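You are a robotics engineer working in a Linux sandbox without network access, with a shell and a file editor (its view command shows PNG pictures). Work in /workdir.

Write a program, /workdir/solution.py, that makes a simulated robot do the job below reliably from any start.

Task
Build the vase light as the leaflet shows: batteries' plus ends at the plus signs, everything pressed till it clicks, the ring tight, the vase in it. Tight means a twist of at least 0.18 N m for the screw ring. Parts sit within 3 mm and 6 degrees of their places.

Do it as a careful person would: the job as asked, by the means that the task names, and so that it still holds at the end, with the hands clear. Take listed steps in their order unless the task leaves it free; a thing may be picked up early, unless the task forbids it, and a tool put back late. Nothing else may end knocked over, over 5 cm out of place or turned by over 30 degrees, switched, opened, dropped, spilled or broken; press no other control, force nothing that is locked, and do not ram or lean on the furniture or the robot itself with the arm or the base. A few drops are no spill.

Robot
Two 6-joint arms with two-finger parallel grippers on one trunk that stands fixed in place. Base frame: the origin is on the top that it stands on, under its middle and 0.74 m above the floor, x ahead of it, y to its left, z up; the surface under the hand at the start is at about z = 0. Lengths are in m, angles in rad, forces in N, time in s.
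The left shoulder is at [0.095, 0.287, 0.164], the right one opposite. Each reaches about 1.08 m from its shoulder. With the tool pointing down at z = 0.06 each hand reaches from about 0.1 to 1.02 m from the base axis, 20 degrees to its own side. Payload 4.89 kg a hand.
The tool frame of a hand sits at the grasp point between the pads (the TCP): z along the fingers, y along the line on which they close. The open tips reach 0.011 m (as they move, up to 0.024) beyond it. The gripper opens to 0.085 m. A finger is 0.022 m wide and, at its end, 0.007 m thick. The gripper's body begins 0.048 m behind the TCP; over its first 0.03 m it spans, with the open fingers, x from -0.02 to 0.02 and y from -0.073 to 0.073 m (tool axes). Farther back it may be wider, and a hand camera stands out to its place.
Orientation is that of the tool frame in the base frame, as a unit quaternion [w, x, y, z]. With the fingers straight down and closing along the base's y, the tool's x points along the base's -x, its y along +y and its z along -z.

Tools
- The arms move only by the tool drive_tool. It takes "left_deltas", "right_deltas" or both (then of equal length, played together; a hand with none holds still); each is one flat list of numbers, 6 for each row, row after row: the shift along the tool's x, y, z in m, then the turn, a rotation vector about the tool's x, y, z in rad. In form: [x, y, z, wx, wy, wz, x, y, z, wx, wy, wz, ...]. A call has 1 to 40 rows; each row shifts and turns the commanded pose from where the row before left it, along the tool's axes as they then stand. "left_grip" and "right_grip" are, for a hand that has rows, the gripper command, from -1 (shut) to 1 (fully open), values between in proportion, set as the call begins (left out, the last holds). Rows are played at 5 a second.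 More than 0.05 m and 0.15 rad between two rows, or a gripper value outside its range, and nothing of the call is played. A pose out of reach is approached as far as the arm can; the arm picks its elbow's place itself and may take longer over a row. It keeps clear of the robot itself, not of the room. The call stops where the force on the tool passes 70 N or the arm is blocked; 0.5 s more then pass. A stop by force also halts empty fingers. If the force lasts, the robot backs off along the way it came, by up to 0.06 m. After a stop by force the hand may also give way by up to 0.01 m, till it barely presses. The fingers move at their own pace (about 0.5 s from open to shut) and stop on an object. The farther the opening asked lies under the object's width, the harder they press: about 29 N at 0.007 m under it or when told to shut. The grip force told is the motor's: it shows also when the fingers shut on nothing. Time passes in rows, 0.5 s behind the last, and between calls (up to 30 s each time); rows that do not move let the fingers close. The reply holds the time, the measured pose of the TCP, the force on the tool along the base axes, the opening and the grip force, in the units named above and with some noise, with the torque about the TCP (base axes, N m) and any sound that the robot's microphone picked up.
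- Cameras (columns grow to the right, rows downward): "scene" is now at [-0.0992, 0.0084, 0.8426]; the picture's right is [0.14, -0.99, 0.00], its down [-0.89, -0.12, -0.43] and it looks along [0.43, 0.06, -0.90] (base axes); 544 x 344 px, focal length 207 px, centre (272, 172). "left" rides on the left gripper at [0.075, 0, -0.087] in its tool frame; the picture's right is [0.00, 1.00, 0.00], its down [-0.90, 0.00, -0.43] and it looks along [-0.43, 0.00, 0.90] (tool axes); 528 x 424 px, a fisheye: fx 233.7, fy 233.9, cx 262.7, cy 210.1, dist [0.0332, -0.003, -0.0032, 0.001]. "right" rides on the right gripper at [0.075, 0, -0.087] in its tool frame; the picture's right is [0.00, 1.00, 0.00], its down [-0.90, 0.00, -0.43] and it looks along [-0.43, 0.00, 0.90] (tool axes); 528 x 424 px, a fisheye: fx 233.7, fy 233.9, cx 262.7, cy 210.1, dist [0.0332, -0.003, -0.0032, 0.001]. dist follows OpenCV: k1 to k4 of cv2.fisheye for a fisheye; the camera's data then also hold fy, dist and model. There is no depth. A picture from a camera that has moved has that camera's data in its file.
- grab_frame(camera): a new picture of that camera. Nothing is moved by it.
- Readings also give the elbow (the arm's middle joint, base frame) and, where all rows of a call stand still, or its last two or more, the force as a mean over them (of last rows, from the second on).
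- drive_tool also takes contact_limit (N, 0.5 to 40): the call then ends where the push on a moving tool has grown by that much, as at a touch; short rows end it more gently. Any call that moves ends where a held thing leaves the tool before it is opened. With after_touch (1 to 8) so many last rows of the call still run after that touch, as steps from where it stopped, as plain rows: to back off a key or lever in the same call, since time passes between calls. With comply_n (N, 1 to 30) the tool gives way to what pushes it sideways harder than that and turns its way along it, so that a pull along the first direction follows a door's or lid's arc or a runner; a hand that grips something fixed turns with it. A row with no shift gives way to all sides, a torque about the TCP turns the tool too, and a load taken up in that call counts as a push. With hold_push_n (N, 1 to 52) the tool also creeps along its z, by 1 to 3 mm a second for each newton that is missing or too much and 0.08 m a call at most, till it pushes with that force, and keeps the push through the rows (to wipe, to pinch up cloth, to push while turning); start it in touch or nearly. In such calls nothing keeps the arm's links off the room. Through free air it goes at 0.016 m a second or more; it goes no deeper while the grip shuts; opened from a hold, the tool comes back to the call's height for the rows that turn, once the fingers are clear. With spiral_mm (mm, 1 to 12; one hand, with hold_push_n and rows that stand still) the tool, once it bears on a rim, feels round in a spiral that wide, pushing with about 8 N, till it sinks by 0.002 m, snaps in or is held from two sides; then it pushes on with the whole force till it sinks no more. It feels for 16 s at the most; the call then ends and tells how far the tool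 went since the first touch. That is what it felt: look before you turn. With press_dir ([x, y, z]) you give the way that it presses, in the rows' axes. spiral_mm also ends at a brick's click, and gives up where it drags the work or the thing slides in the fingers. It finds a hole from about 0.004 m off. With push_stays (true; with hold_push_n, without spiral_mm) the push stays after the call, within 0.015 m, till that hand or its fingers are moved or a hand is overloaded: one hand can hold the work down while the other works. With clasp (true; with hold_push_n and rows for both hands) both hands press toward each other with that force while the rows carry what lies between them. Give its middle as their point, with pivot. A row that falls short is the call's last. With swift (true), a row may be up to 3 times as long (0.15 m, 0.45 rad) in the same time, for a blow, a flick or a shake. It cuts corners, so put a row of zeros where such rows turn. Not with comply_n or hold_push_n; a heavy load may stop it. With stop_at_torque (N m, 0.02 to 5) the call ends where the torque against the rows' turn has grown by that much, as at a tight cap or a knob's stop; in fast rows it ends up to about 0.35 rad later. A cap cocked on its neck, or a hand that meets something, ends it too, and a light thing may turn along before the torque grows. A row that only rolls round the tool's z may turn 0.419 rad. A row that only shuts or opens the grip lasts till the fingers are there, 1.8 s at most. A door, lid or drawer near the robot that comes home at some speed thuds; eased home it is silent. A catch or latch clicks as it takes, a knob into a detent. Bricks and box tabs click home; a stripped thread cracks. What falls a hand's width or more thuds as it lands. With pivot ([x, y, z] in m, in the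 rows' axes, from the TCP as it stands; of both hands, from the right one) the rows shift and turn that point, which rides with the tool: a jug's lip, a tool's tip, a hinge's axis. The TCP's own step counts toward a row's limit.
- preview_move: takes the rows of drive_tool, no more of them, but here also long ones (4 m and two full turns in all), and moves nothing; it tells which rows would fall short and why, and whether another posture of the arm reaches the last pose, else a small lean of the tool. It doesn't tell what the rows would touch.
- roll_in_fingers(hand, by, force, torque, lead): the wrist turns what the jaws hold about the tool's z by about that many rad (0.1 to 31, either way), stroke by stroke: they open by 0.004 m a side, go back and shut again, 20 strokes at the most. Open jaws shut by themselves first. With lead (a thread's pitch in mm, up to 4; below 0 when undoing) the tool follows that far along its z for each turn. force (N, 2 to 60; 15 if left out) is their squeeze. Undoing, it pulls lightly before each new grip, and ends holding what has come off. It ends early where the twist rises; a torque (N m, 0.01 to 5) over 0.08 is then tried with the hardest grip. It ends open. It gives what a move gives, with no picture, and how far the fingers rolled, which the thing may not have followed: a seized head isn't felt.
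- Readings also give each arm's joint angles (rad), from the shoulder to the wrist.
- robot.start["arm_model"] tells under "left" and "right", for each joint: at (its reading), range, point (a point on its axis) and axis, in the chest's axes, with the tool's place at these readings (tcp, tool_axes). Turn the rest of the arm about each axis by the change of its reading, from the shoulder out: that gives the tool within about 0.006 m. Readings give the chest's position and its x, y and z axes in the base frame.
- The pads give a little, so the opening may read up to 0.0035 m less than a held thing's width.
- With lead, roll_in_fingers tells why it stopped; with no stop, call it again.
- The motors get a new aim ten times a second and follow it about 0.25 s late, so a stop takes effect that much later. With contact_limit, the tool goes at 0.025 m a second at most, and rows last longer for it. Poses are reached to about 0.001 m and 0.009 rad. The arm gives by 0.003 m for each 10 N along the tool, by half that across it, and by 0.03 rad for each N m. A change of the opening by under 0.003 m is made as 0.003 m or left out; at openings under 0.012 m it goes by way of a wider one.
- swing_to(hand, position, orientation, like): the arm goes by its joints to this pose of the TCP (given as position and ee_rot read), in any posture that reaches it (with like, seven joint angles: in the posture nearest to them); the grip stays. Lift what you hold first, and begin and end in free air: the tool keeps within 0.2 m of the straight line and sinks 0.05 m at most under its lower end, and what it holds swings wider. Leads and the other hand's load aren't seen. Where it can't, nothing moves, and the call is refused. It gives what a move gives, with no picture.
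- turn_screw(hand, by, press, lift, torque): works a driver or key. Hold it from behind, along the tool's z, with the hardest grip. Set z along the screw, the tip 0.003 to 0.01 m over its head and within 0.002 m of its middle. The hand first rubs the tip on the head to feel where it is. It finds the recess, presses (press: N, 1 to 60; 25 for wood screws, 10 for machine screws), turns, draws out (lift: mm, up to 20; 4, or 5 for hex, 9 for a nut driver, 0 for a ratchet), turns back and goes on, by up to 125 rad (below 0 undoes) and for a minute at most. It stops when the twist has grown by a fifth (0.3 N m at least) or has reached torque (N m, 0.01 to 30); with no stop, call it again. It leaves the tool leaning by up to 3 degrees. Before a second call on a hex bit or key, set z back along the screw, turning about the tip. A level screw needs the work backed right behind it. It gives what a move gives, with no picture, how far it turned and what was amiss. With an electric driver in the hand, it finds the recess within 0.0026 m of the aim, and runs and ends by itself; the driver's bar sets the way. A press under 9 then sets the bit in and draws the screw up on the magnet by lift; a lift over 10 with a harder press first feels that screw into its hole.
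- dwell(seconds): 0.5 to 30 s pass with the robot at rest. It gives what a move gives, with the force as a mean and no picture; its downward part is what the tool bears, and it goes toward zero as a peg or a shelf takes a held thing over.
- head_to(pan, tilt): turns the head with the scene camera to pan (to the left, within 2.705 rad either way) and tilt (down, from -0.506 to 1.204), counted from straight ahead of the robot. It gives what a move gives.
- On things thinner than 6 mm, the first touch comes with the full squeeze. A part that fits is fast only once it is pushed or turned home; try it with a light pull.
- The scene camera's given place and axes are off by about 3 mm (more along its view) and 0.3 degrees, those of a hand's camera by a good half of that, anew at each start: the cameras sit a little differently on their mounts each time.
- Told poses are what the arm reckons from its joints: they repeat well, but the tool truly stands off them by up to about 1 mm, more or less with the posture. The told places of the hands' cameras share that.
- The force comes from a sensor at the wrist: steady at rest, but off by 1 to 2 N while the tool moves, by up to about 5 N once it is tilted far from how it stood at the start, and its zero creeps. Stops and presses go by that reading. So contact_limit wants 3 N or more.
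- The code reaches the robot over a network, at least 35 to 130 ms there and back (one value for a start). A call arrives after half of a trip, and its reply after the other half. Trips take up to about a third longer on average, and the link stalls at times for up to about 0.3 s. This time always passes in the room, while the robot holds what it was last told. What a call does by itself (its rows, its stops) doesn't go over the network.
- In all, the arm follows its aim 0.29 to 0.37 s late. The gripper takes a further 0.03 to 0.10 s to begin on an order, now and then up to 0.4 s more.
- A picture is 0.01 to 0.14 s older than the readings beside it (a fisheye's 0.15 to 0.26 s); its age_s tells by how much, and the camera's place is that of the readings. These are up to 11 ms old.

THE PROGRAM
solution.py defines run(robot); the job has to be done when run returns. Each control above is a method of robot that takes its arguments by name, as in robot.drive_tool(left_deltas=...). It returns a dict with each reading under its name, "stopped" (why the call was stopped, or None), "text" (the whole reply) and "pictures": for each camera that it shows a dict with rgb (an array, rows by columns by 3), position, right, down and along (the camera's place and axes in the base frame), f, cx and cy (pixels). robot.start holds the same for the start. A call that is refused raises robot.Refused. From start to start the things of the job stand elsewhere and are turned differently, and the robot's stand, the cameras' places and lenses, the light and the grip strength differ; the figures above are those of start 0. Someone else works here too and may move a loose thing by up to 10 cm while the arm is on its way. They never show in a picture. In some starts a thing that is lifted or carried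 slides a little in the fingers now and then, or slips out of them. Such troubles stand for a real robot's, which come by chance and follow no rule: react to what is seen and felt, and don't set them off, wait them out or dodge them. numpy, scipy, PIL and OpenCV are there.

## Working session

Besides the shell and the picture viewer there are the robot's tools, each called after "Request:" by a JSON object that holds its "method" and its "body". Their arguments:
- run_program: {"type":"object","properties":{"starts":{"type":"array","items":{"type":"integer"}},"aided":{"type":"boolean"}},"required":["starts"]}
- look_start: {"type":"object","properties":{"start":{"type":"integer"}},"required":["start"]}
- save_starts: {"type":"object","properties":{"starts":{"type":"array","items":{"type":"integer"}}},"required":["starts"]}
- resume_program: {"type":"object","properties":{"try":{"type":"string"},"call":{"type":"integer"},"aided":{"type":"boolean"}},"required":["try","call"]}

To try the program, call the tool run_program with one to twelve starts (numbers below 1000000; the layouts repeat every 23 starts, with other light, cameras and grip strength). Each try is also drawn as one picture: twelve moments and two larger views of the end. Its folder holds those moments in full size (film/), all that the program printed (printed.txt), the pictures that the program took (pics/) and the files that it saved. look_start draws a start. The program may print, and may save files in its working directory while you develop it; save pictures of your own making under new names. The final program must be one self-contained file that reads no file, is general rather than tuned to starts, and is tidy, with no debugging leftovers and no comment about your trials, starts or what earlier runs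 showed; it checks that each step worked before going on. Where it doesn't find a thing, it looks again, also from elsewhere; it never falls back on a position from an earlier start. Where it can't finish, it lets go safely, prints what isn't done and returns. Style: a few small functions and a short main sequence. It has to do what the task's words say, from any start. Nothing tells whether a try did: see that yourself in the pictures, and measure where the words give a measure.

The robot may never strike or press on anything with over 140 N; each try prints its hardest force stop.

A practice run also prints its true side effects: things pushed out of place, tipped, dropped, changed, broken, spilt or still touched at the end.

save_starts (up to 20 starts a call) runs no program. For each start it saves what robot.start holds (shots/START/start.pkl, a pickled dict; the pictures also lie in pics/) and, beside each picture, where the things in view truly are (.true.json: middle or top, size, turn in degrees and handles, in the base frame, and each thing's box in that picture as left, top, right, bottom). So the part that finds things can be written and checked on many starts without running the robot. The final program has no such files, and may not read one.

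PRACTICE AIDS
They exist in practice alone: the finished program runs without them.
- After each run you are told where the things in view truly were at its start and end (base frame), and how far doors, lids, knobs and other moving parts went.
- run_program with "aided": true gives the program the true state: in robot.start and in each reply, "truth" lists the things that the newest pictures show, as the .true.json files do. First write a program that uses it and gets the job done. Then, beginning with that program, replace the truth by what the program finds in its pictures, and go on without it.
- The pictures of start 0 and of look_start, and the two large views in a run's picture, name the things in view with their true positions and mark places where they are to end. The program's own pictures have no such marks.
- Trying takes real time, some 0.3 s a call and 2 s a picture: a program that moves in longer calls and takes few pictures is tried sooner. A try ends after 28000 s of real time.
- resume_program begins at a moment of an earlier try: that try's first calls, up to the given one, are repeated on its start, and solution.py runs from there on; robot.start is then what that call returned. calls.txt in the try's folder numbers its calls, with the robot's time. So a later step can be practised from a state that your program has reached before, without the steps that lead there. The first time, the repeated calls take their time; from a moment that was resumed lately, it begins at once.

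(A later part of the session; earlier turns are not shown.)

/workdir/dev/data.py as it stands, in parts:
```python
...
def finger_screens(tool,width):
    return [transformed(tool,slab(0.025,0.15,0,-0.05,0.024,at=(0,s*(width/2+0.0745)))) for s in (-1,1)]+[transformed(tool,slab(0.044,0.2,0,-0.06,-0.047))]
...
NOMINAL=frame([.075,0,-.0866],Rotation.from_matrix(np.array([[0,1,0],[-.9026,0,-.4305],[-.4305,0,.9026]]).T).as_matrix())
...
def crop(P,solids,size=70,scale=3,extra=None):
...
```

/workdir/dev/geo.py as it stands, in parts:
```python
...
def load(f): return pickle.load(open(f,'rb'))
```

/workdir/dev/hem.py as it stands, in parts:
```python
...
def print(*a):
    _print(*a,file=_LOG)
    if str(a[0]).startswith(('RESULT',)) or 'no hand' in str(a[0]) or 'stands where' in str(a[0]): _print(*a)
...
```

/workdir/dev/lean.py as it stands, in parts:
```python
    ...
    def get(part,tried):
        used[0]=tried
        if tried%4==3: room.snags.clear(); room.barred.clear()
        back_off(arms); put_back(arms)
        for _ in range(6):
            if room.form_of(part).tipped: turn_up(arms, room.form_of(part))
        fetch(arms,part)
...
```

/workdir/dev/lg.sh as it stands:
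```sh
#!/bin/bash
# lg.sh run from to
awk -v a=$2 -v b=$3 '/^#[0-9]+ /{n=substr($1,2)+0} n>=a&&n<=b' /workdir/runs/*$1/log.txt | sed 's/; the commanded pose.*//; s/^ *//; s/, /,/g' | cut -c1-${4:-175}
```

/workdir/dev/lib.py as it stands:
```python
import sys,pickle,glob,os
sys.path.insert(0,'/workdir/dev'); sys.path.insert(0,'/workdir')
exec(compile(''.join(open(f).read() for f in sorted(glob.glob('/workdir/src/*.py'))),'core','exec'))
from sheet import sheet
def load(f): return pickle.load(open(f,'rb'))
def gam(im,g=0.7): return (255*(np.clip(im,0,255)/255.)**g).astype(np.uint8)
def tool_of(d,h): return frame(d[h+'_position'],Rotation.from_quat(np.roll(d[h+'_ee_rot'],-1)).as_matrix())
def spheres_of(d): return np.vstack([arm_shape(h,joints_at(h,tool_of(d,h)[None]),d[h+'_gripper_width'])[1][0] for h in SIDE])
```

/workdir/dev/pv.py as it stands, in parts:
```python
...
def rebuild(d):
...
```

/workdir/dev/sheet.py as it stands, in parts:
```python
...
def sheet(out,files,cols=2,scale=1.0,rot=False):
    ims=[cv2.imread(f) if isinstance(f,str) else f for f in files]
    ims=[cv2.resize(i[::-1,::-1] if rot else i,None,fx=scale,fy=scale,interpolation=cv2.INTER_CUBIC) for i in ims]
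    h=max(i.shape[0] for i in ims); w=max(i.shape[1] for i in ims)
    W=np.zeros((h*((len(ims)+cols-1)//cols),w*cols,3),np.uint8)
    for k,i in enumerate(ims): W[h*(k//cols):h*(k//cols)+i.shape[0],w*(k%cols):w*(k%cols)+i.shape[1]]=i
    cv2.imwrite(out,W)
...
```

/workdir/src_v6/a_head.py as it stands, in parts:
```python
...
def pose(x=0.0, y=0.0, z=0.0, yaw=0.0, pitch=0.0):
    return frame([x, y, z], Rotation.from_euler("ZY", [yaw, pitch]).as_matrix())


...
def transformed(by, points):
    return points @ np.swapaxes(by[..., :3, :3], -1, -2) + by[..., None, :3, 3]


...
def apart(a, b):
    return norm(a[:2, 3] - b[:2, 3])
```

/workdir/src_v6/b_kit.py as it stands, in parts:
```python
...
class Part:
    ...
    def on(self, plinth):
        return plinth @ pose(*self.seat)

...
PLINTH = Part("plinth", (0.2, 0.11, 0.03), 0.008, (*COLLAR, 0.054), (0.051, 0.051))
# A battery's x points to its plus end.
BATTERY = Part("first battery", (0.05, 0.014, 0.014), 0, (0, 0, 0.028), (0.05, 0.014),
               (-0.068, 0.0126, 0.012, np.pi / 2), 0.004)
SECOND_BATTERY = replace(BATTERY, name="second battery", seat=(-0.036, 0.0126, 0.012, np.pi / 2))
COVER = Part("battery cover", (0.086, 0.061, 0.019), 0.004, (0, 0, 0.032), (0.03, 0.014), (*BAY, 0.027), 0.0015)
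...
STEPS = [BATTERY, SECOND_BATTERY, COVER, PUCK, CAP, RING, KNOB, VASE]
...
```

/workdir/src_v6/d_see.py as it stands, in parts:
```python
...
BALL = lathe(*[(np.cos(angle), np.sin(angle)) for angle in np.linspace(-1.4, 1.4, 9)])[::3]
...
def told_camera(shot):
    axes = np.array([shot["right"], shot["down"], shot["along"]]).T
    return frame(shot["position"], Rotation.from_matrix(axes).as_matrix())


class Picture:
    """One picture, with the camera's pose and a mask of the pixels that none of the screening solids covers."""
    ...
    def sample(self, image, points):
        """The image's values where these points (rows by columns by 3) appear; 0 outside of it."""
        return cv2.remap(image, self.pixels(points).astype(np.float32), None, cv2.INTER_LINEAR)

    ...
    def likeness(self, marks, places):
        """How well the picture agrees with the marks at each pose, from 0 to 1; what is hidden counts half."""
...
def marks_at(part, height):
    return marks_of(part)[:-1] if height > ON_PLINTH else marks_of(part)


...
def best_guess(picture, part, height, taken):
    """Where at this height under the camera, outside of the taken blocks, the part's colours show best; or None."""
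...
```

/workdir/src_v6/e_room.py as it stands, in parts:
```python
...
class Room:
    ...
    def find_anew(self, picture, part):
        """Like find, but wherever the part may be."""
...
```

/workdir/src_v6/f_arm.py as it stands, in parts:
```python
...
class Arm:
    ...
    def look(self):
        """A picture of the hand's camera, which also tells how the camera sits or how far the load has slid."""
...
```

```bash
cd /workdir/dev; export OMP_NUM_THREADS=1 OPENBLAS_NUM_THREADS=1; grep -n "def is_over" -A8 ../src/c_body.py; grep -n "def gap_to_blocks" -A16 ../src/c_body.py
cat > sl.py <<'EOF'
# leaning batteries: what the finder makes of them
from pv import *
import json
def cases():
    out=[]
    for f in sorted(glob.glob('/workdir/runs/055_start351/pics/*.png'))[17:40]:
        s=json.load(open(f[:-3]+'json')); s['rgb']=cv2.imread(f)[:,:,::-1].copy()
        cam=told_camera(s); tool=cam@inv(NOMINAL)
        P=Picture(s,cam,finger_screens(tool,.085)); room=Room(None); room.table=pose(2,2); room.leaflet=pose(3,3)
        room.places={PLINTH:pose(.267,.38,0,np.radians(-153))}; room.last_seen={BATTERY:pose()}; room.first_seen={BATTERY:pose(.3,.6),PLINTH:pose(.267,.38)}
        out.append((f[-13:],P,room,np.array([.378,.355,.021])))
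    for n in (80,82,85,87,89,91,95,97,99,101):
        d=load(f'/workdir/runs/050_start333/p{n:03d}.pkl'); room,arm=rebuild(d); room.first_seen={BATTERY:pose(.3,.6),PLINTH:room.places[PLINTH]}
        t=[t for t in d['truth'] if t['name']=='battery' and t['centre'][2]>.024]
        if t: out.append((f'333/{n}',arm.look(),room,np.array(t[0]['centre']))); 
    return out
if __name__=='__main__':
  ims=[]
  for name,P,room,c in cases():
    if apart(pose(*c),P.camera)>.9*P.camera[2,3] or P.sample(P.open,c[None,None])[0,0]<1: continue
    part=[p for p in room.last_seen if p.kind=='battery' and p not in room.fitted][0]
    g=best_guess(P,part,.022,[]); txt=f'{name} '
    best=None
    if g is not None:
        txt+=f'guess off {norm((g@pose(z=.007))[:2,3]-c[:2])*1000:.0f} like {P.likeness(marks_at(part,.02),g[None])[0]:.2f} '
    print(txt,room.find_anew(P,part)[0],[p.name for p in room.fitted],(transformed(inv(room.places[PLINTH]),c[None])*1000).round())
    ims.append(crop(P,[c+BALL*.01],70,4,'plain'))
  sheet('/tmp/a.png',ims,6)
EOF
python3 sl.py
```

```text
93:def is_over(place, block):
94-    foot, size, _ = block
95-    return (abs(step_between(foot, place)[:2]) < np.array(size[:2]) / 2).all()
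96-
97-
98-CAMERA_POST = [(pose(), (0.095, 0.095, 0.09), 0.047),
99-               (pose(-0.025, 0, 0.085), (0.2, 0.056, 0.018), 0.0),
100-               (pose(0, 0, 0.1, pitch=-0.24), (0.05, 0.04, 0.28), 0.02),
101-               (pose(-0.07, 0, 0.35, pitch=-0.1), (0.07, 0.05, 0.6), 0.025)]
81:def gap_to_blocks(spheres, blocks):
82-    """The same for blocks, each given by the pose of its foot, its size and its corner radius."""
83-    gap = np.full(len(spheres), np.inf)
84-    for foot, size, corner in blocks:
85-        half = np.array(size) / 2
86-        outside = np.abs(transformed(inv(foot), spheres[..., :3]) - half * UP) - half + [corner, corner, 0]
87-        sideways = norm(np.maximum(outside[..., :2], 0), axis=-1) - corner
88-        distance = np.hypot(np.maximum(sideways, 0), np.maximum(outside[..., 2], 0))
89-        gap = np.minimum(gap, (distance - spheres[..., 3]).min(-1))
90-    return gap
91-
92-
93-def is_over(place, block):
94-    foot, size, _ = block
95-    return (abs(step_between(foot, place)[:2]) < np.array(size[:2]) / 2).all()
96-
97-
/076_left.png guess off 6 like 0.54  0.7475270628929138 [] [[-88.  73.  21.]]
/078_left.png guess off 6 like 0.55  0.7383754849433899 [] [[-88.  73.  21.]]
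/080_left.png  0.8335807919502258 [] [[-88.  73.  21.]]
083_right.png  0.41542405128479004 [] [[-88.  73.  21.]]
/091_left.png  0.9210785031318665 [] [[-88.  73.  21.]]
/102_left.png  0.46260491701272816 [] [[-88.  73.  21.]]
/104_left.png  0.5770069360733032 [] [[-88.  73.  21.]]
/106_left.png  0.7115311026573181 [] [[-88.  73.  21.]]
109_right.png  0.4987786522618046 [] [[-88.  73.  21.]]
/125_left.png guess off 3 like 0.50  0.558646023273468 [] [[-88.  73.  21.]]
/128_left.png guess off 3 like 0.53  0.5331747799084104 [] [[-88.  73.  21.]]
/130_left.png  0.7237703800201416 [] [[-88.  73.  21.]]
132_right.png  0.5171182584762574 [] [[-88.  73.  21.]]
136_right.png  0.08905778119438572 [] [[-88.  73.  21.]]
333/80 guess off 8 like 0.60  0.41367008973812236 [] [[-60.  29.  32.]]
333/82 guess off 6 like 0.72  0.6050591733720567 [] [[-61.  31.  32.]]
333/85 guess off 6 like 0.60  0.26212790366765615 [] [[-61.  32.  32.]]
333/87 guess off 6 like 0.58  0.30226920881579 [] [[-62.  29.  32.]]
333/89 guess off 6 like 0.53  0.21954722489629475 [] [[-63.  29.  32.]]
333/91 guess off 6 like 0.66  0.3295143445332845 [] [[-63.  29.  32.]]
333/97  0.056650595273822546 [] [[-62.  32.  32.]]
333/99  0.07165779670079549 [] [[-64.  30.  32.]]
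```

View /tmp/a.png

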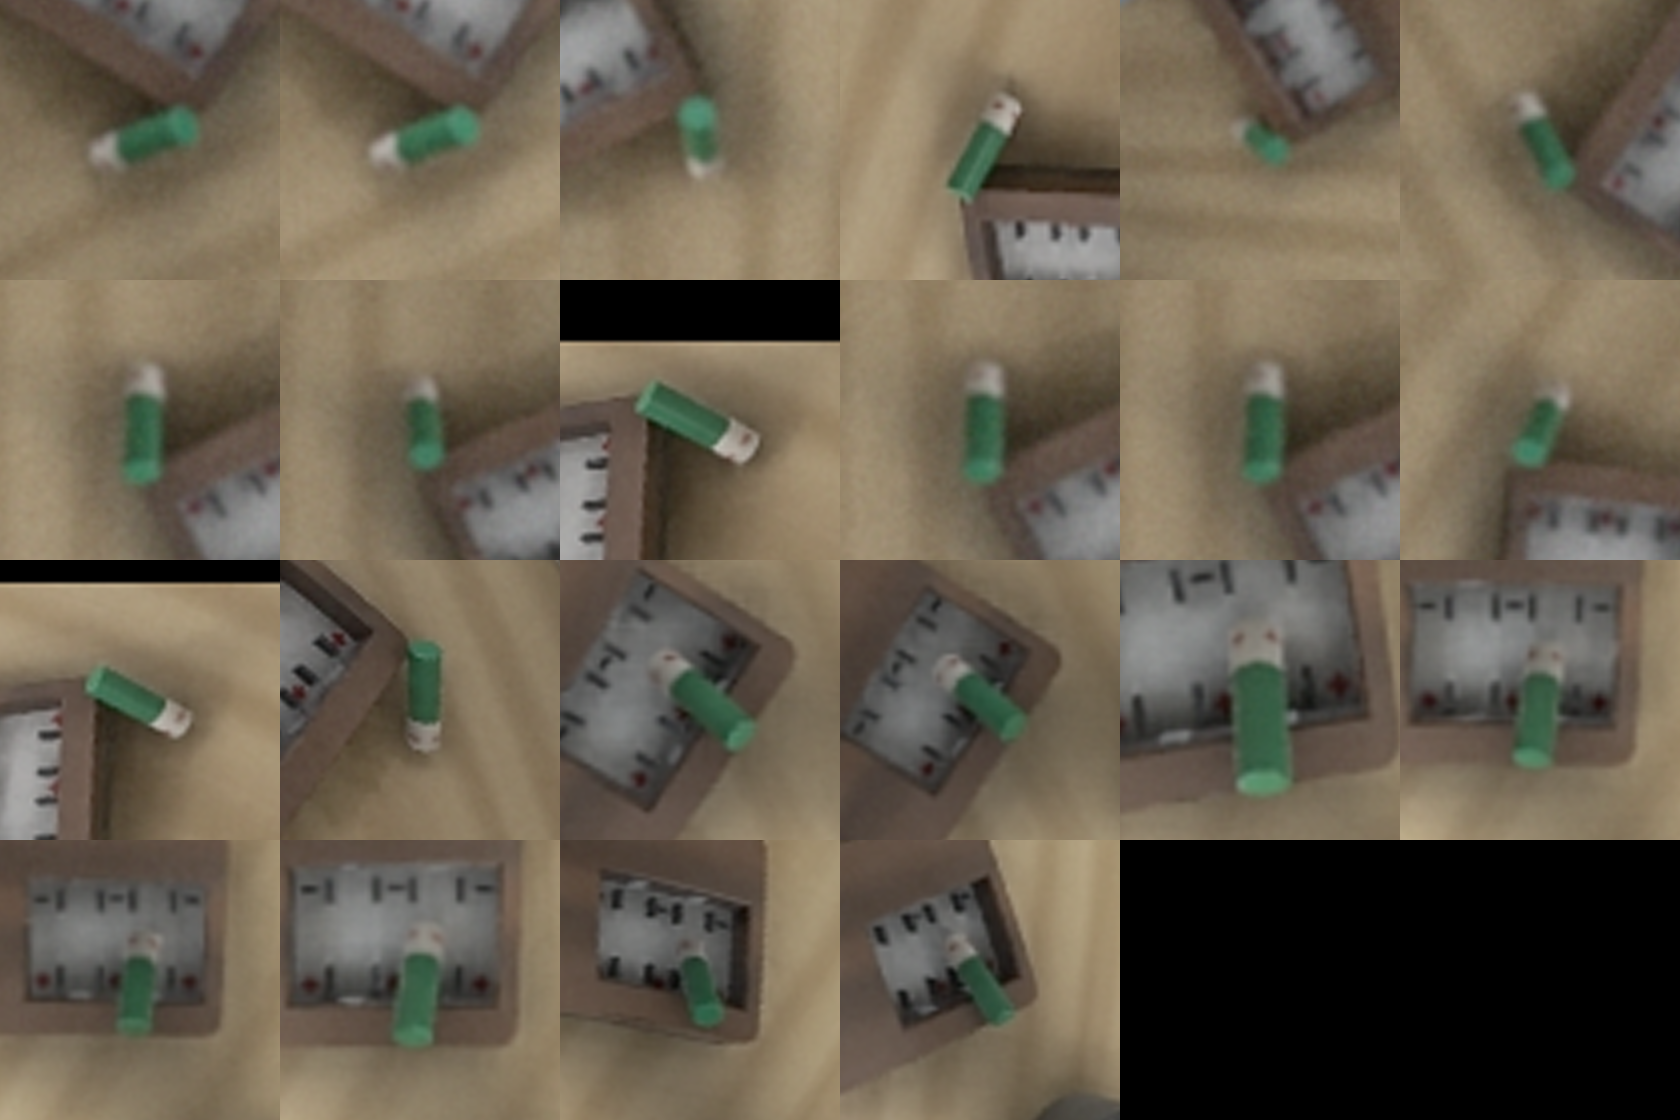

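```bash
cd /workdir/dev; export OMP_NUM_THREADS=1 OPENBLAS_NUM_THREADS=1; python3 - <<'EOF'
from pv import *
for n in (5,80,85):
    d=load(f'/workdir/runs/050_start333/p{n:03d}.pkl')
    for t in d['truth']:
        if t['name']=='battery': print(n,t)
# all logged battery truths that are aslant
import collections
C=collections.defaultdict(list)
for f in sorted(glob.glob('/workdir/runs/0[3-5]*/p*.pkl')):
    try: d=load(f)
    except Exception: continue
    if any(a['load'] and 'battery' in a['load'] and 'cover' not in a['load'] for a in d['arms'].values()): continue
    for t in d['truth']:
        if t['name']=='battery' and t['foot_top_z'][1]-t['foot_top_z'][0]>.019: C[f.split('/')[-2],round(t['centre'][2],3),t['tilt'],tuple(t['foot_top_z'])].append(int(f[-7:-4].strip('p')))
for k,v in C.items(): print(k,v[:6],len(v))
EOF
```

```text
5 {'name': 'battery', 'centre': [0.357, 0.225, 0.015], 'size': [0.014, 0.05, 0.014], 'yaw': -86.0, 'tilt': 11, 'foot_top_z': [0.007, 0.023]}
5 {'name': 'battery', 'centre': [0.36, 0.181, 0.015], 'size': [0.014, 0.05, 0.014], 'yaw': -86.0, 'tilt': 11, 'foot_top_z': [0.007, 0.023]}
80 {'name': 'battery', 'centre': [0.114, -0.099, 0.032], 'size': [0.014, 0.05, 0.014], 'yaw': 23.0, 'tilt': 141, 'foot_top_z': [0.011, 0.053]}
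80 {'name': 'battery', 'centre': [0.36, 0.181, 0.015], 'size': [0.014, 0.05, 0.014], 'yaw': -86.0, 'tilt': 11, 'foot_top_z': [0.007, 0.024]}
85 {'name': 'battery', 'centre': [0.114, -0.099, 0.032], 'size': [0.014, 0.05, 0.014], 'yaw': 23.0, 'tilt': 141, 'foot_top_z': [0.011, 0.053]}
85 {'name': 'battery', 'centre': [0.36, 0.181, 0.015], 'size': [0.014, 0.05, 0.014], 'yaw': -86.0, 'tilt': 11, 'foot_top_z': [0.007, 0.024]}
('032_start241', 0.019, 28, (0.009, 0.029)) [66, 68, 88, 91, 93, 109] 16
('032_start241', 0.019, 29, (0.009, 0.029)) [167, 169, 178, 180, 192, 194] 11
('032_start241', 0.019, 30, (0.009, 0.029)) [248, 250, 258, 260, 270, 272] 9
('038_start266', 0.023, 54, (-0.001, 0.048)) [50, 52, 54, 56, 58, 60] 12
('044_start0', 0.007, 32, (-0.003, 0.017)) [90, 92] 2
('044_start0', 0.028, 27, (0.011, 0.046)) [258] 1
('044_start11', 0.007, 32, (-0.003, 0.017)) [93, 95] 2
('044_start11', 0.007, 33, (-0.003, 0.017)) [172, 174] 2
('044_start11', 0.015, 36, (0.005, 0.025)) [190, 192, 194, 196, 198, 200] 8
('044_start11', 0.007, 34, (-0.003, 0.017)) [219] 1
('044_start12', 0.028, 26, (0.01, 0.045)) [116, 118, 120] 3
('044_start14', 0.015, 26, (0.006, 0.025)) [136, 138, 140] 3
('044_start14', 0.007, 53, (-0.003, 0.017)) [154, 156] 2
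('044_start14', 0.025, 36, (0.009, 0.042)) [252] 1
('044_start4', 0.007, 27, (-0.002, 0.017)) [212, 214] 2
('044_start4', 0.022, 29, (0.013, 0.032)) [236, 238] 2
('044_start4', 0.019, 30, (0.009, 0.029)) [246, 248, 262, 264, 266] 5
('044_start4', 0.028, 27, (0.01, 0.046)) [262, 264, 266, 275, 277, 335] 9
('044_start4', 0.019, 31, (0.009, 0.029)) [275, 277, 287, 289, 291, 299] 8
('044_start4', 0.028, 26, (0.01, 0.046)) [287, 289, 291, 299, 302, 304] 10
('044_start4', 0.019, 32, (0.009, 0.029)) [312, 314, 323, 325, 335, 337] 9
('044_start4', 0.026, 18, (0.011, 0.04)) [351] 1
('044_start8', 0.015, 38, (0.005, 0.025)) [119, 121, 123, 125, 127] 5
('044_start8', 0.007, 45, (-0.003, 0.017)) [140, 142] 2
('044_start8', 0.015, 64, (0.006, 0.025)) [157, 159, 161, 163, 165] 5
('044_start8', 0.007, 42, (-0.003, 0.017)) [178, 180] 2
('044_start8', 0.007, 29, (-0.002, 0.017)) [220, 222] 2
('044_start8', 0.029, 30, (0.01, 0.048)) [296, 298, 300] 3
('044_start8', 0.028, 34, (0.009, 0.047)) [331, 333, 335] 3
('044_start8', 0.007, 33, (-0.003, 0.017)) [351, 353] 2
('044_start8', 0.029, 42, (0.009, 0.049)) [367, 369, 371] 3
('044_start8', 0.007, 34, (-0.003, 0.017)) [387, 389] 2
('044_start8', 0.028, 40, (0.009, 0.047)) [403, 405, 407] 3
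('044_start9', 0.007, 28, (-0.002, 0.017)) [47, 49] 2
('044_start9', 0.015, 57, (0.005, 0.025)) [64, 66, 68] 3
('044_start9', 0.017, 56, (0.005, 0.028)) [78, 80, 82] 3
('044_start9', 0.007, 56, (-0.003, 0.017)) [95, 97] 2
('044_start9', 0.015, 62, (0.006, 0.025)) [111, 113, 115] 3
('044_start9', 0.015, 149, (0.005, 0.025)) [191, 193, 195] 3
('044_start9', 0.007, 138, (-0.003, 0.017)) [208, 210] 2
('044_start9', 0.007, 139, (-0.003, 0.017)) [226, 228, 230] 3
('044_start9', 0.019, 145, (0.009, 0.029)) [254, 256, 270, 272, 274, 283] 20
('044_start9', 0.031, 57, (0.013, 0.048)) [270, 272, 274] 3
('044_start9', 0.023, 34, (0.014, 0.033)) [283, 285, 287, 296, 298, 300] 33
('044_start9', 0.019, 146, (0.009, 0.029)) [345, 347, 349, 357, 359, 361] 18
('045_start1', 0.007, 23, (-0.002, 0.017)) [111, 113, 115, 125, 127, 129] 36
('045_start1', 0.025, 134, (0.014, 0.037)) [165, 167, 169] 3
('045_start1', 0.007, 138, (-0.003, 0.017)) [186, 188] 2
('045_start1', 0.028, 146, (0.009, 0.047)) [202, 204, 206] 3
('045_start1', 0.007, 135, (-0.003, 0.017)) [221] 1
('045_start1', 0.007, 39, (-0.003, 0.017)) [223, 227, 229] 3
('045_start1', 0.026, 60, (0.01, 0.041)) [243, 245, 247] 3
('045_start1', 0.007, 56, (-0.003, 0.017)) [263, 265] 2
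('045_start1', 0.028, 74, (0.01, 0.045)) [278, 280, 282] 3
('045_start10', 0.015, 26, (0.006, 0.025)) [27, 29, 31] 3
('045_start10', 0.028, 40, (0.009, 0.047)) [62, 64, 66, 68, 70] 5
('045_start10', 0.007, 34, (-0.003, 0.017)) [85, 87] 2
('045_start10', 0.028, 26, (0.01, 0.046)) [100, 102, 104] 3
('045_start10', 0.029, 28, (0.01, 0.047)) [153, 155, 157] 3
('045_start10', 0.025, 17, (0.012, 0.038)) [189, 191, 193] 3
('045_start10', 0.007, 26, (-0.002, 0.017)) [208, 210] 2
('045_start10', 0.007, 24, (-0.002, 0.017)) [246, 248] 2
('045_start10', 0.019, 28, (0.009, 0.029)) [269, 271, 284, 286, 288, 302] 18
('045_start10', 0.03, 33, (0.01, 0.051)) [302, 304, 306] 3
('045_start10', 0.025, 23, (0.015, 0.036)) [362, 364, 366] 3
('045_start13', 0.023, 152, (0.009, 0.036)) [58, 60, 62] 3
('045_start13', 0.007, 146, (-0.003, 0.017)) [78, 80] 2
('045_start13', 0.028, 141, (0.009, 0.047)) [94, 96, 98, 105, 107] 5
('045_start13', 0.028, 140, (0.009, 0.047)) [115, 117, 124, 126, 134, 136] 20
('045_start15', 0.023, 155, (0.01, 0.036)) [117, 119, 121] 3
('045_start15', 0.007, 153, (-0.002, 0.017)) [136, 138] 2
('045_start15', 0.025, 142, (0.014, 0.035)) [152, 154, 156] 3
('045_start15', 0.02, 119, (0.01, 0.029)) [165, 167, 169] 3
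('045_start15', 0.019, 119, (0.009, 0.029)) [179, 181, 183] 3
('045_start15', 0.019, 118, (0.009, 0.029)) [189, 191, 206, 208, 210, 224] 16
('045_start15', 0.026, 13, (0.015, 0.036)) [276, 278, 280] 3
('045_start16', 0.018, 147, (0.008, 0.028)) [51, 53, 55] 3
('045_start16', 0.007, 146, (-0.003, 0.017)) [70, 72, 269, 271, 287, 289] 6
('045_start16', 0.024, 145, (0.011, 0.037)) [85, 87, 89] 3
('045_start16', 0.02, 129, (0.01, 0.031)) [97, 99, 101] 3
('045_start16', 0.019, 122, (0.009, 0.029)) [109, 111, 124, 126, 128, 142] 13
('045_start16', 0.024, 165, (0.012, 0.035)) [142, 144, 146] 3
('045_start16', 0.029, 149, (0.01, 0.048)) [177, 179, 181] 3
('045_start16', 0.019, 123, (0.009, 0.029)) [199, 201, 211, 214, 216, 229] 13
('045_start16', 0.007, 36, (-0.003, 0.017)) [211, 214, 216] 3
('045_start16', 0.031, 135, (0.009, 0.052)) [229, 231, 233] 3
('045_start16', 0.019, 146, (0.009, 0.029)) [308] 1
('045_start19', 0.019, 35, (0.009, 0.029)) [70, 72, 74] 3
('045_start19', 0.019, 37, (0.009, 0.029)) [81, 83, 96, 98, 100, 113] 7
('045_start19', 0.019, 36, (0.009, 0.029)) [129, 131, 133, 142, 144, 146] 7
('045_start19', 0.021, 34, (0.011, 0.031)) [142, 144, 146] 3
('045_start19', 0.019, 39, (0.009, 0.029)) [152] 1
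('045_start2', 0.026, 21, (0.01, 0.041)) [67, 69, 71] 3
('045_start2', 0.029, 27, (0.011, 0.047)) [101, 103, 105] 3
('045_start2', 0.027, 30, (0.011, 0.042)) [135, 137, 139] 3
('045_start2', 0.025, 25, (0.013, 0.037)) [151, 153, 155] 3
('045_start2', 0.025, 37, (0.013, 0.037)) [166, 168, 170, 194, 196, 198] 12
('045_start2', 0.025, 38, (0.013, 0.037)) [180, 182, 184, 288, 290, 292] 6
('045_start2', 0.025, 42, (0.013, 0.037)) [240, 242, 244, 256, 258, 260] 6
('045_start2', 0.025, 39, (0.013, 0.037)) [272, 274, 276] 3
('045_start2', 0.025, 45, (0.013, 0.037)) [304, 306, 308] 3
('045_start22', 0.025, 6, (0.016, 0.035)) [64, 66, 68] 3
('045_start22', 0.029, 29, (0.01, 0.048)) [126, 128, 130] 3
('045_start4', 0.028, 25, (0.01, 0.045)) [60, 62, 64, 71, 73, 79] 9
('045_start4', 0.029, 28, (0.011, 0.048)) [179, 181, 183] 3
('045_start4', 0.025, 54, (0.015, 0.035)) [215, 217, 219] 3
('045_start4', 0.019, 53, (0.009, 0.029)) [227] 1
('045_start9', 0.025, 167, (0.013, 0.038)) [61, 63, 65] 3
('045_start9', 0.03, 30, (0.011, 0.049)) [112, 114, 116] 3
('045_start9', 0.029, 30, (0.01, 0.047)) [146, 148, 150] 3
('045_start9', 0.029, 32, (0.01, 0.048)) [158, 160] 2
('046_start336', 0.015, 30, (0.005, 0.025)) [22, 24, 26] 3
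('046_start336', 0.007, 34, (-0.003, 0.017)) [39, 41] 2
('046_start336', 0.019, 39, (0.009, 0.029)) [63, 65] 2
('046_start336', 0.019, 38, (0.009, 0.029)) [88, 90, 99, 101, 110, 112] 10
('046_start336', 0.019, 37, (0.009, 0.029)) [146, 148, 157, 159, 169, 171] 34
('048_start324', 0.027, 25, (0.01, 0.045)) [60, 62, 70, 72] 4
('048_start325', 0.027, 25, (0.01, 0.045)) [56, 58, 66, 68] 4
('048_start327', -0.733, 124, (-0.743, -0.723)) [22, 24, 26, 28, 31, 33] 6
('049_start327', 0.007, 42, (-0.003, 0.017)) [327, 329, 331] 3
('049_start327', 0.007, 34, (-0.003, 0.017)) [355, 357] 2
('049_start327', 0.007, 39, (-0.003, 0.017)) [382, 384] 2
('050_start324', 0.028, 27, (0.01, 0.046)) [58, 60, 62, 70, 72] 5
('050_start324', 0.015, 29, (0.006, 0.025)) [133, 135, 137] 3
('050_start324', 0.026, 23, (0.01, 0.041)) [167, 169, 171] 3
('050_start326', 0.024, 167, (0.011, 0.037)) [128, 130, 132] 3
('050_start326', 0.026, 50, (0.009, 0.042)) [174, 176, 178] 3
('050_start326', 0.007, 57, (-0.003, 0.017)) [197, 199] 2
('050_start326', 0.022, 56, (0.012, 0.032)) [213, 215, 217] 3
('050_start326', 0.007, 56, (-0.003, 0.017)) [236, 238] 2
('050_start326', 0.025, 63, (0.011, 0.04)) [251, 253, 255] 3
('050_start327', 0.026, 15, (0.015, 0.036)) [64, 66, 68] 3
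('050_start327', 0.03, 31, (0.01, 0.049)) [104, 106, 108] 3
('050_start327', 0.028, 80, (0.01, 0.045)) [155, 157, 159] 3
('050_start327', 0.028, 81, (0.011, 0.045)) [165, 167] 2
('050_start327', 0.029, 30, (0.01, 0.048)) [264, 266, 268] 3
('050_start327', 0.028, 26, (0.01, 0.046)) [301, 303, 305] 3
('050_start327', 0.025, 12, (0.014, 0.037)) [338, 340, 342] 3
('050_start327', 0.028, 59, (0.009, 0.047)) [377, 379, 381] 3
('050_start327', 0.007, 56, (-0.003, 0.017)) [400, 402] 2
('050_start327', 0.007, 64, (-0.002, 0.017)) [418, 420] 2
('050_start327', 0.022, 63, (0.012, 0.032)) [443, 445] 2
('050_start330', 0.015, 53, (0.005, 0.025)) [26, 28, 30] 3
('050_start330', 0.018, 56, (0.008, 0.028)) [40, 42, 44, 46, 48, 50] 9
('050_start330', 0.007, 56, (-0.003, 0.017)) [82, 84, 120, 122] 4
('050_start330', 0.025, 58, (0.011, 0.038)) [98, 100, 102] 3
('050_start330', 0.023, 54, (0.013, 0.032)) [136, 138, 140] 3
('050_start330', 0.019, 54, (0.009, 0.029)) [147, 149, 152, 155, 157, 172] 16
('050_start330', 0.029, 149, (0.01, 0.049)) [191, 193, 195] 3
('050_start330', 0.024, 162, (0.012, 0.036)) [232, 234, 236] 3
('050_start330', 0.019, 55, (0.009, 0.029)) [243] 1
('050_start332', 0.028, 26, (0.01, 0.046)) [61, 63, 65, 67] 4
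('050_start332', 0.015, 35, (0.005, 0.025)) [127, 129, 131] 3
('050_start332', 0.007, 34, (-0.003, 0.017)) [144, 146] 2
('050_start332', 0.024, 40, (0.011, 0.037)) [158, 160, 162] 3
('050_start332', 0.007, 47, (-0.003, 0.017)) [181, 183] 2
('050_start332', 0.028, 138, (0.009, 0.047)) [196, 198, 200, 202, 204, 206] 6
('050_start332', 0.028, 139, (0.009, 0.047)) [213, 215] 2
('050_start332', 0.007, 146, (-0.003, 0.017)) [233, 235] 2
('050_start332', 0.019, 146, (0.009, 0.029)) [256] 1
('050_start333', 0.015, 29, (0.005, 0.025)) [27, 29, 31] 3
('050_start333', 0.007, 34, (-0.003, 0.017)) [46, 48] 2
('050_start333', 0.032, 141, (0.011, 0.053)) [62, 64, 66, 68, 70, 72] 111
('050_start336', 0.029, 28, (0.011, 0.048)) [62, 64, 66] 3
('050_start336', 0.025, 49, (0.012, 0.038)) [100, 102, 104] 3
('050_start336', 0.007, 44, (-0.003, 0.017)) [124, 126] 2
('050_start336', 0.027, 77, (0.01, 0.045)) [139, 141, 143] 3
('050_start336', 0.027, 99, (0.01, 0.044)) [196, 198, 200] 3
('050_start337', 0.029, 29, (0.01, 0.048)) [64, 66, 68] 3
('050_start337', 0.028, 26, (0.01, 0.046)) [101, 103, 105] 3
('050_start337', 0.028, 25, (0.011, 0.045)) [111, 113, 115] 3
('050_start337', 0.022, 15, (0.012, 0.033)) [205, 207, 209] 3
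('052_start328', 0.007, 31, (-0.003, 0.017)) [42, 44] 2
('052_start328', 0.019, 34, (0.009, 0.029)) [67, 69, 86, 88, 113, 115] 19
('054_start329', 0.007, 32, (-0.003, 0.017)) [116, 118] 2
('054_start329', 0.019, 35, (0.009, 0.029)) [145, 147, 163, 165, 178, 181] 30
('054_start335', 0.023, 17, (0.013, 0.032)) [128, 130] 2
```

```bash
cd /workdir/dev; export OMP_NUM_THREADS=1 OPENBLAS_NUM_THREADS=1; cat > sl2.py <<'EOF'
# index of pictures taken while a battery is lost or refound
from pv import *
out=[]
for f in sorted(glob.glob('/workdir/runs/0[3-5]*/p*.pkl')):
    try: d=load(f)
    except Exception: continue
    if d['camera']=='scene' or 'last_seen' not in d or any(a['load'] for a in d['arms'].values()): continue
    if d['part'] not in('first battery','second battery') or d['part'] not in d['last_seen'] or 'plinth' not in d['places']: continue
    other=[p for p in STEPS[:2] if p.name!=d['part']][0]
    op=other.on(d['places']['plinth']) if other.name in d['fitted'] else d['places'].get(other.name)
    ts=[t for t in d['truth'] if t['name']=='battery']
    if op is not None and ts:
        k=int(np.argmin([norm(np.subtract(t['centre'][:2],op[:2,3])) for t in ts]))
        if norm(np.subtract(ts[k]['centre'][:2],op[:2,3]))<.006: ts.pop(k)
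    if len(ts)!=1: continue
    t=ts[0]; cam=told_camera(d['pic']); c=np.array(t['centre'])
    if c[2]<0 or norm(c[:2]-cam[:2,3])>.8*cam[2,3]: continue
    ext=t['foot_top_z'][1]-t['foot_top_z'][0]
    rel=transformed(inv(d['places']['plinth']),c[None])[0]
    out.append(dict(f=f,c=c,ext=ext,rel=rel,camz=cam[2,3],known=d['part'] in d['places'],part=d['part'],yaw=t['yaw'],tilt=t['tilt']))
pickle.dump(out,open('sl.pkl','wb'))
import collections
print(collections.Counter((r['ext']>.03,bool((abs(r['rel'][:2])<[.1,.055]).all()),r['camz']<.2,r['known']) for r in out))
print(collections.Counter(r['f'].split('/')[-2] for r in out if r['ext']>.03))
EOF
python3 sl2.py; python3 pv.py 038_start266 50 52 54; bash lg.sh 038_start266 44 75 140 | grep -v "^#.* t[0-9]* [lr] travel"
```

```text
Counter({(False, False, np.False_, False): 275, (False, False, np.False_, True): 263, (False, False, np.True_, True): 255, (True, True, np.False_, False): 115, (False, True, np.False_, False): 85, (False, True, np.False_, True): 55, (False, True, np.True_, True): 55, (True, True, np.False_, True): 44, (True, True, np.True_, True): 40, (True, False, np.False_, False): 4, (True, False, np.False_, True): 3, (True, False, np.True_, True): 3})
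Counter({'050_start333': 70, '050_start327': 15, '045_start10': 14, '044_start4': 13, '044_start8': 12, '038_start266': 10, '050_start332': 10, '045_start2': 9, '050_start336': 9, '050_start337': 7, '045_start16': 6, '045_start4': 6, '045_start9': 6, '050_start324': 4, '044_start12': 3, '044_start9': 3, '045_start22': 3, '050_start326': 3, '050_start330': 3, '044_start0': 1, '044_start14': 1, '045_start13': 1})
50 ['pli v1.00 s0.77 l0.83', 'cov v0.24 s0.89 l0.89', 'kno v1.00 s0.61 l0.92', 'vas v0.26 s0.23 l0.68', 'puc v1.00 s0.92 l0.92', 'cap v1.00 s0.94 l0.94'] ['plinth', 'knob', 'puck', 'cap']
52 ['pli v1.00 s0.79 l0.83', 'cov v0.51 s0.89 l0.92', 'kno v1.00 s0.70 l0.94', 'vas v0.51 s0.29 l0.88', 'rin v1.00 s0.63 l0.79', 'puc v1.00 s0.85 l0.91', 'cap v1.00 s0.94 l0.94'] ['plinth', 'cover', 'knob', 'ring', 'puck', 'cap', 'vase']
54 ['pli v1.00 s0.75 l0.81', 'cov v0.06 s0.00 l0.63', 'puc v1.00 s0.86 l0.89', 'cap v1.00 s0.93 l0.93'] ['plinth', 'puck', 'cap']
#44 pic left plinth ['home_in','over_seat','seat']
in hand battery [ 1.4 -0.5 21.4] tilt 8 size [0.014,0.05,0.014] [0.161,0.177]
seen pli(-1.2 1.2 -0.2d) cov(1.8 1.3 -0.6d) puc(-1.1 -3.1) cap(-0.2 3.9)
#45 t71 l move<home_in<over_seat n1 [0.4211,0.3444,0.1557] F [1.4,0.0,0.0] w 0.0141 28.6
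DROP:  second battery [0.42 0.35 0.15]
#46 t72 l move<home_in<over_seat n3 [0.4205,0.345,0.085] F [0.9,0.1,0.5] w 0.0259 0.1 heard: thud
#47 t74 l move<home_in<over_seat n1 [0.4204,0.345,0.085] F [0.8,0.4,0.8] w 0.0 24.1
second battery: the second battery is not in the fingers
#48 t75 l rise<back_off n5 [0.421,0.3452,0.2002] F [0.4,0.1,0.6] w 0.0 23.4
#50 pic left second battery ['look_at','search']
seen pli(0.1 1.7 0.0d) kno(2.4 0.1) puc(-2.2 -1.3) cap(1.9 2.3)
#52 pic left second battery ['look_at','search']
seen pli(0.3 1.9 0.1d) cov(10.7 0.1 -1.1d) kno(3.0 0.6) rin(4.4 2.7) puc(-2.0 -1.1) cap(1.8 1.7) vas(1.1 -5.7)
#54 pic left second battery ['look_at','search']
seen pli(0.2 1.7 -0.1d) puc(-1.7 -1.1) cap(1.2 1.4)
#56 pic left second battery ['look_at','search']
seen pli(-0.4 0.4 0.2d) cov(1.8 0.5 -0.4d) kno(1.1 0.1) puc(-0.4 -1.1) cap(0.7 0.9) bat+NEW[0.398 0.396 0.022](-1.8 4.1 -4.8d)
#58 pic left second battery ['home_in','come_over','take']
seen pli(0.4 0.1 -0.1d) cov(2.0 -0.9 -0.2d) bat(0.0 0.8 0.3d)
#59 t90 l move<home_in<come_over n5 [0.3804,0.3562,0.0934] F [1.0,0.0,0.1] w 0.0632 0.1
#60 pic left second battery ['home_in','come_over','take']
seen bat(-0.1 0.7 -0.2d) pli(-0.2 0.0 -0.1d)
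#61 t92 l move<home_in<come_over n4 [0.398,0.3924,0.0869] F [0.5,-0.1,0.8] w 0.0632 0.0
#62 t94 l move<settle<grasp n3 [0.3983,0.3924,0.0761] F [0.5,0.2,0.6] w 0.0632 0.1
#63 t97 l feel<lower<grasp n12 [0.3985,0.3923,0.0479] F [0.9,0.2,2.1] w 0.0632 0.2 stopped in row 12 (left hand): the force on the tool chan
#64 t98 l feel<lower<grasp n3 [0.3986,0.3922,0.0479] F [1.2,0.2,2.4] w 0.0632 0.6 stopped in row 3 (left hand): the force on the tool change
second battery: the fingers don't get down beside the second battery
#65 t100 l rise<back_off n6 [0.3986,0.3923,0.2] F [0.6,0.1,0.0] w 0.0632 0.1
#67 pic left second battery ['home_in','come_over','take']
seen pli(-1.1 0.7 0.0d) cov(1.1 0.6 -0.9d) kno(0.7 1.0) puc(-0.6 -2.7) bat(0.7 1.1 -0.7d) cap(-0.4 1.6)
#68 t106 l move<home_in<come_over n5 [0.4347,0.3729,0.0859] F [0.5,0.2,0.7] w 0.0272 0.2
#69 pic left second battery ['home_in','come_over','take']
seen pli(-0.7 0.8 0.0d) bat(1.3 0.8 -0.1d)
#70 t107 l move<home_in<come_over n3 [0.3997,0.391,0.0827] F [1.3,0.5,0.6] w 0.0272 0.1
#71 t108 l move<settle<grasp n3 [0.3989,0.3914,0.0723] F [0.2,-0.1,0.2] w 0.0272 0.0
#72 t110 l move<settle<grasp n3 [0.4005,0.3923,0.0721] F [0.3,0.2,0.2] w 0.0272 0.1
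#73 t111 l move<settle<grasp n3 [0.3997,0.3919,0.0722] F [0.6,0.1,0.1] w 0.0272 0.1
#74 t114 l feel<lower<grasp n12 [0.3994,0.3916,0.0481] F [0.7,0.1,0.6] w 0.0272 0.1 stopped in row 11 (left hand): the force on the tool cha
#75 t115 l feel<lower<grasp n4 [0.3995,0.3917,0.0481] F [0.5,0.5,0.8] w 0.0272 0.1 stopped in row 2 (left hand): the force on the tool chang
second battery: the fingers don't get down beside the second battery
```

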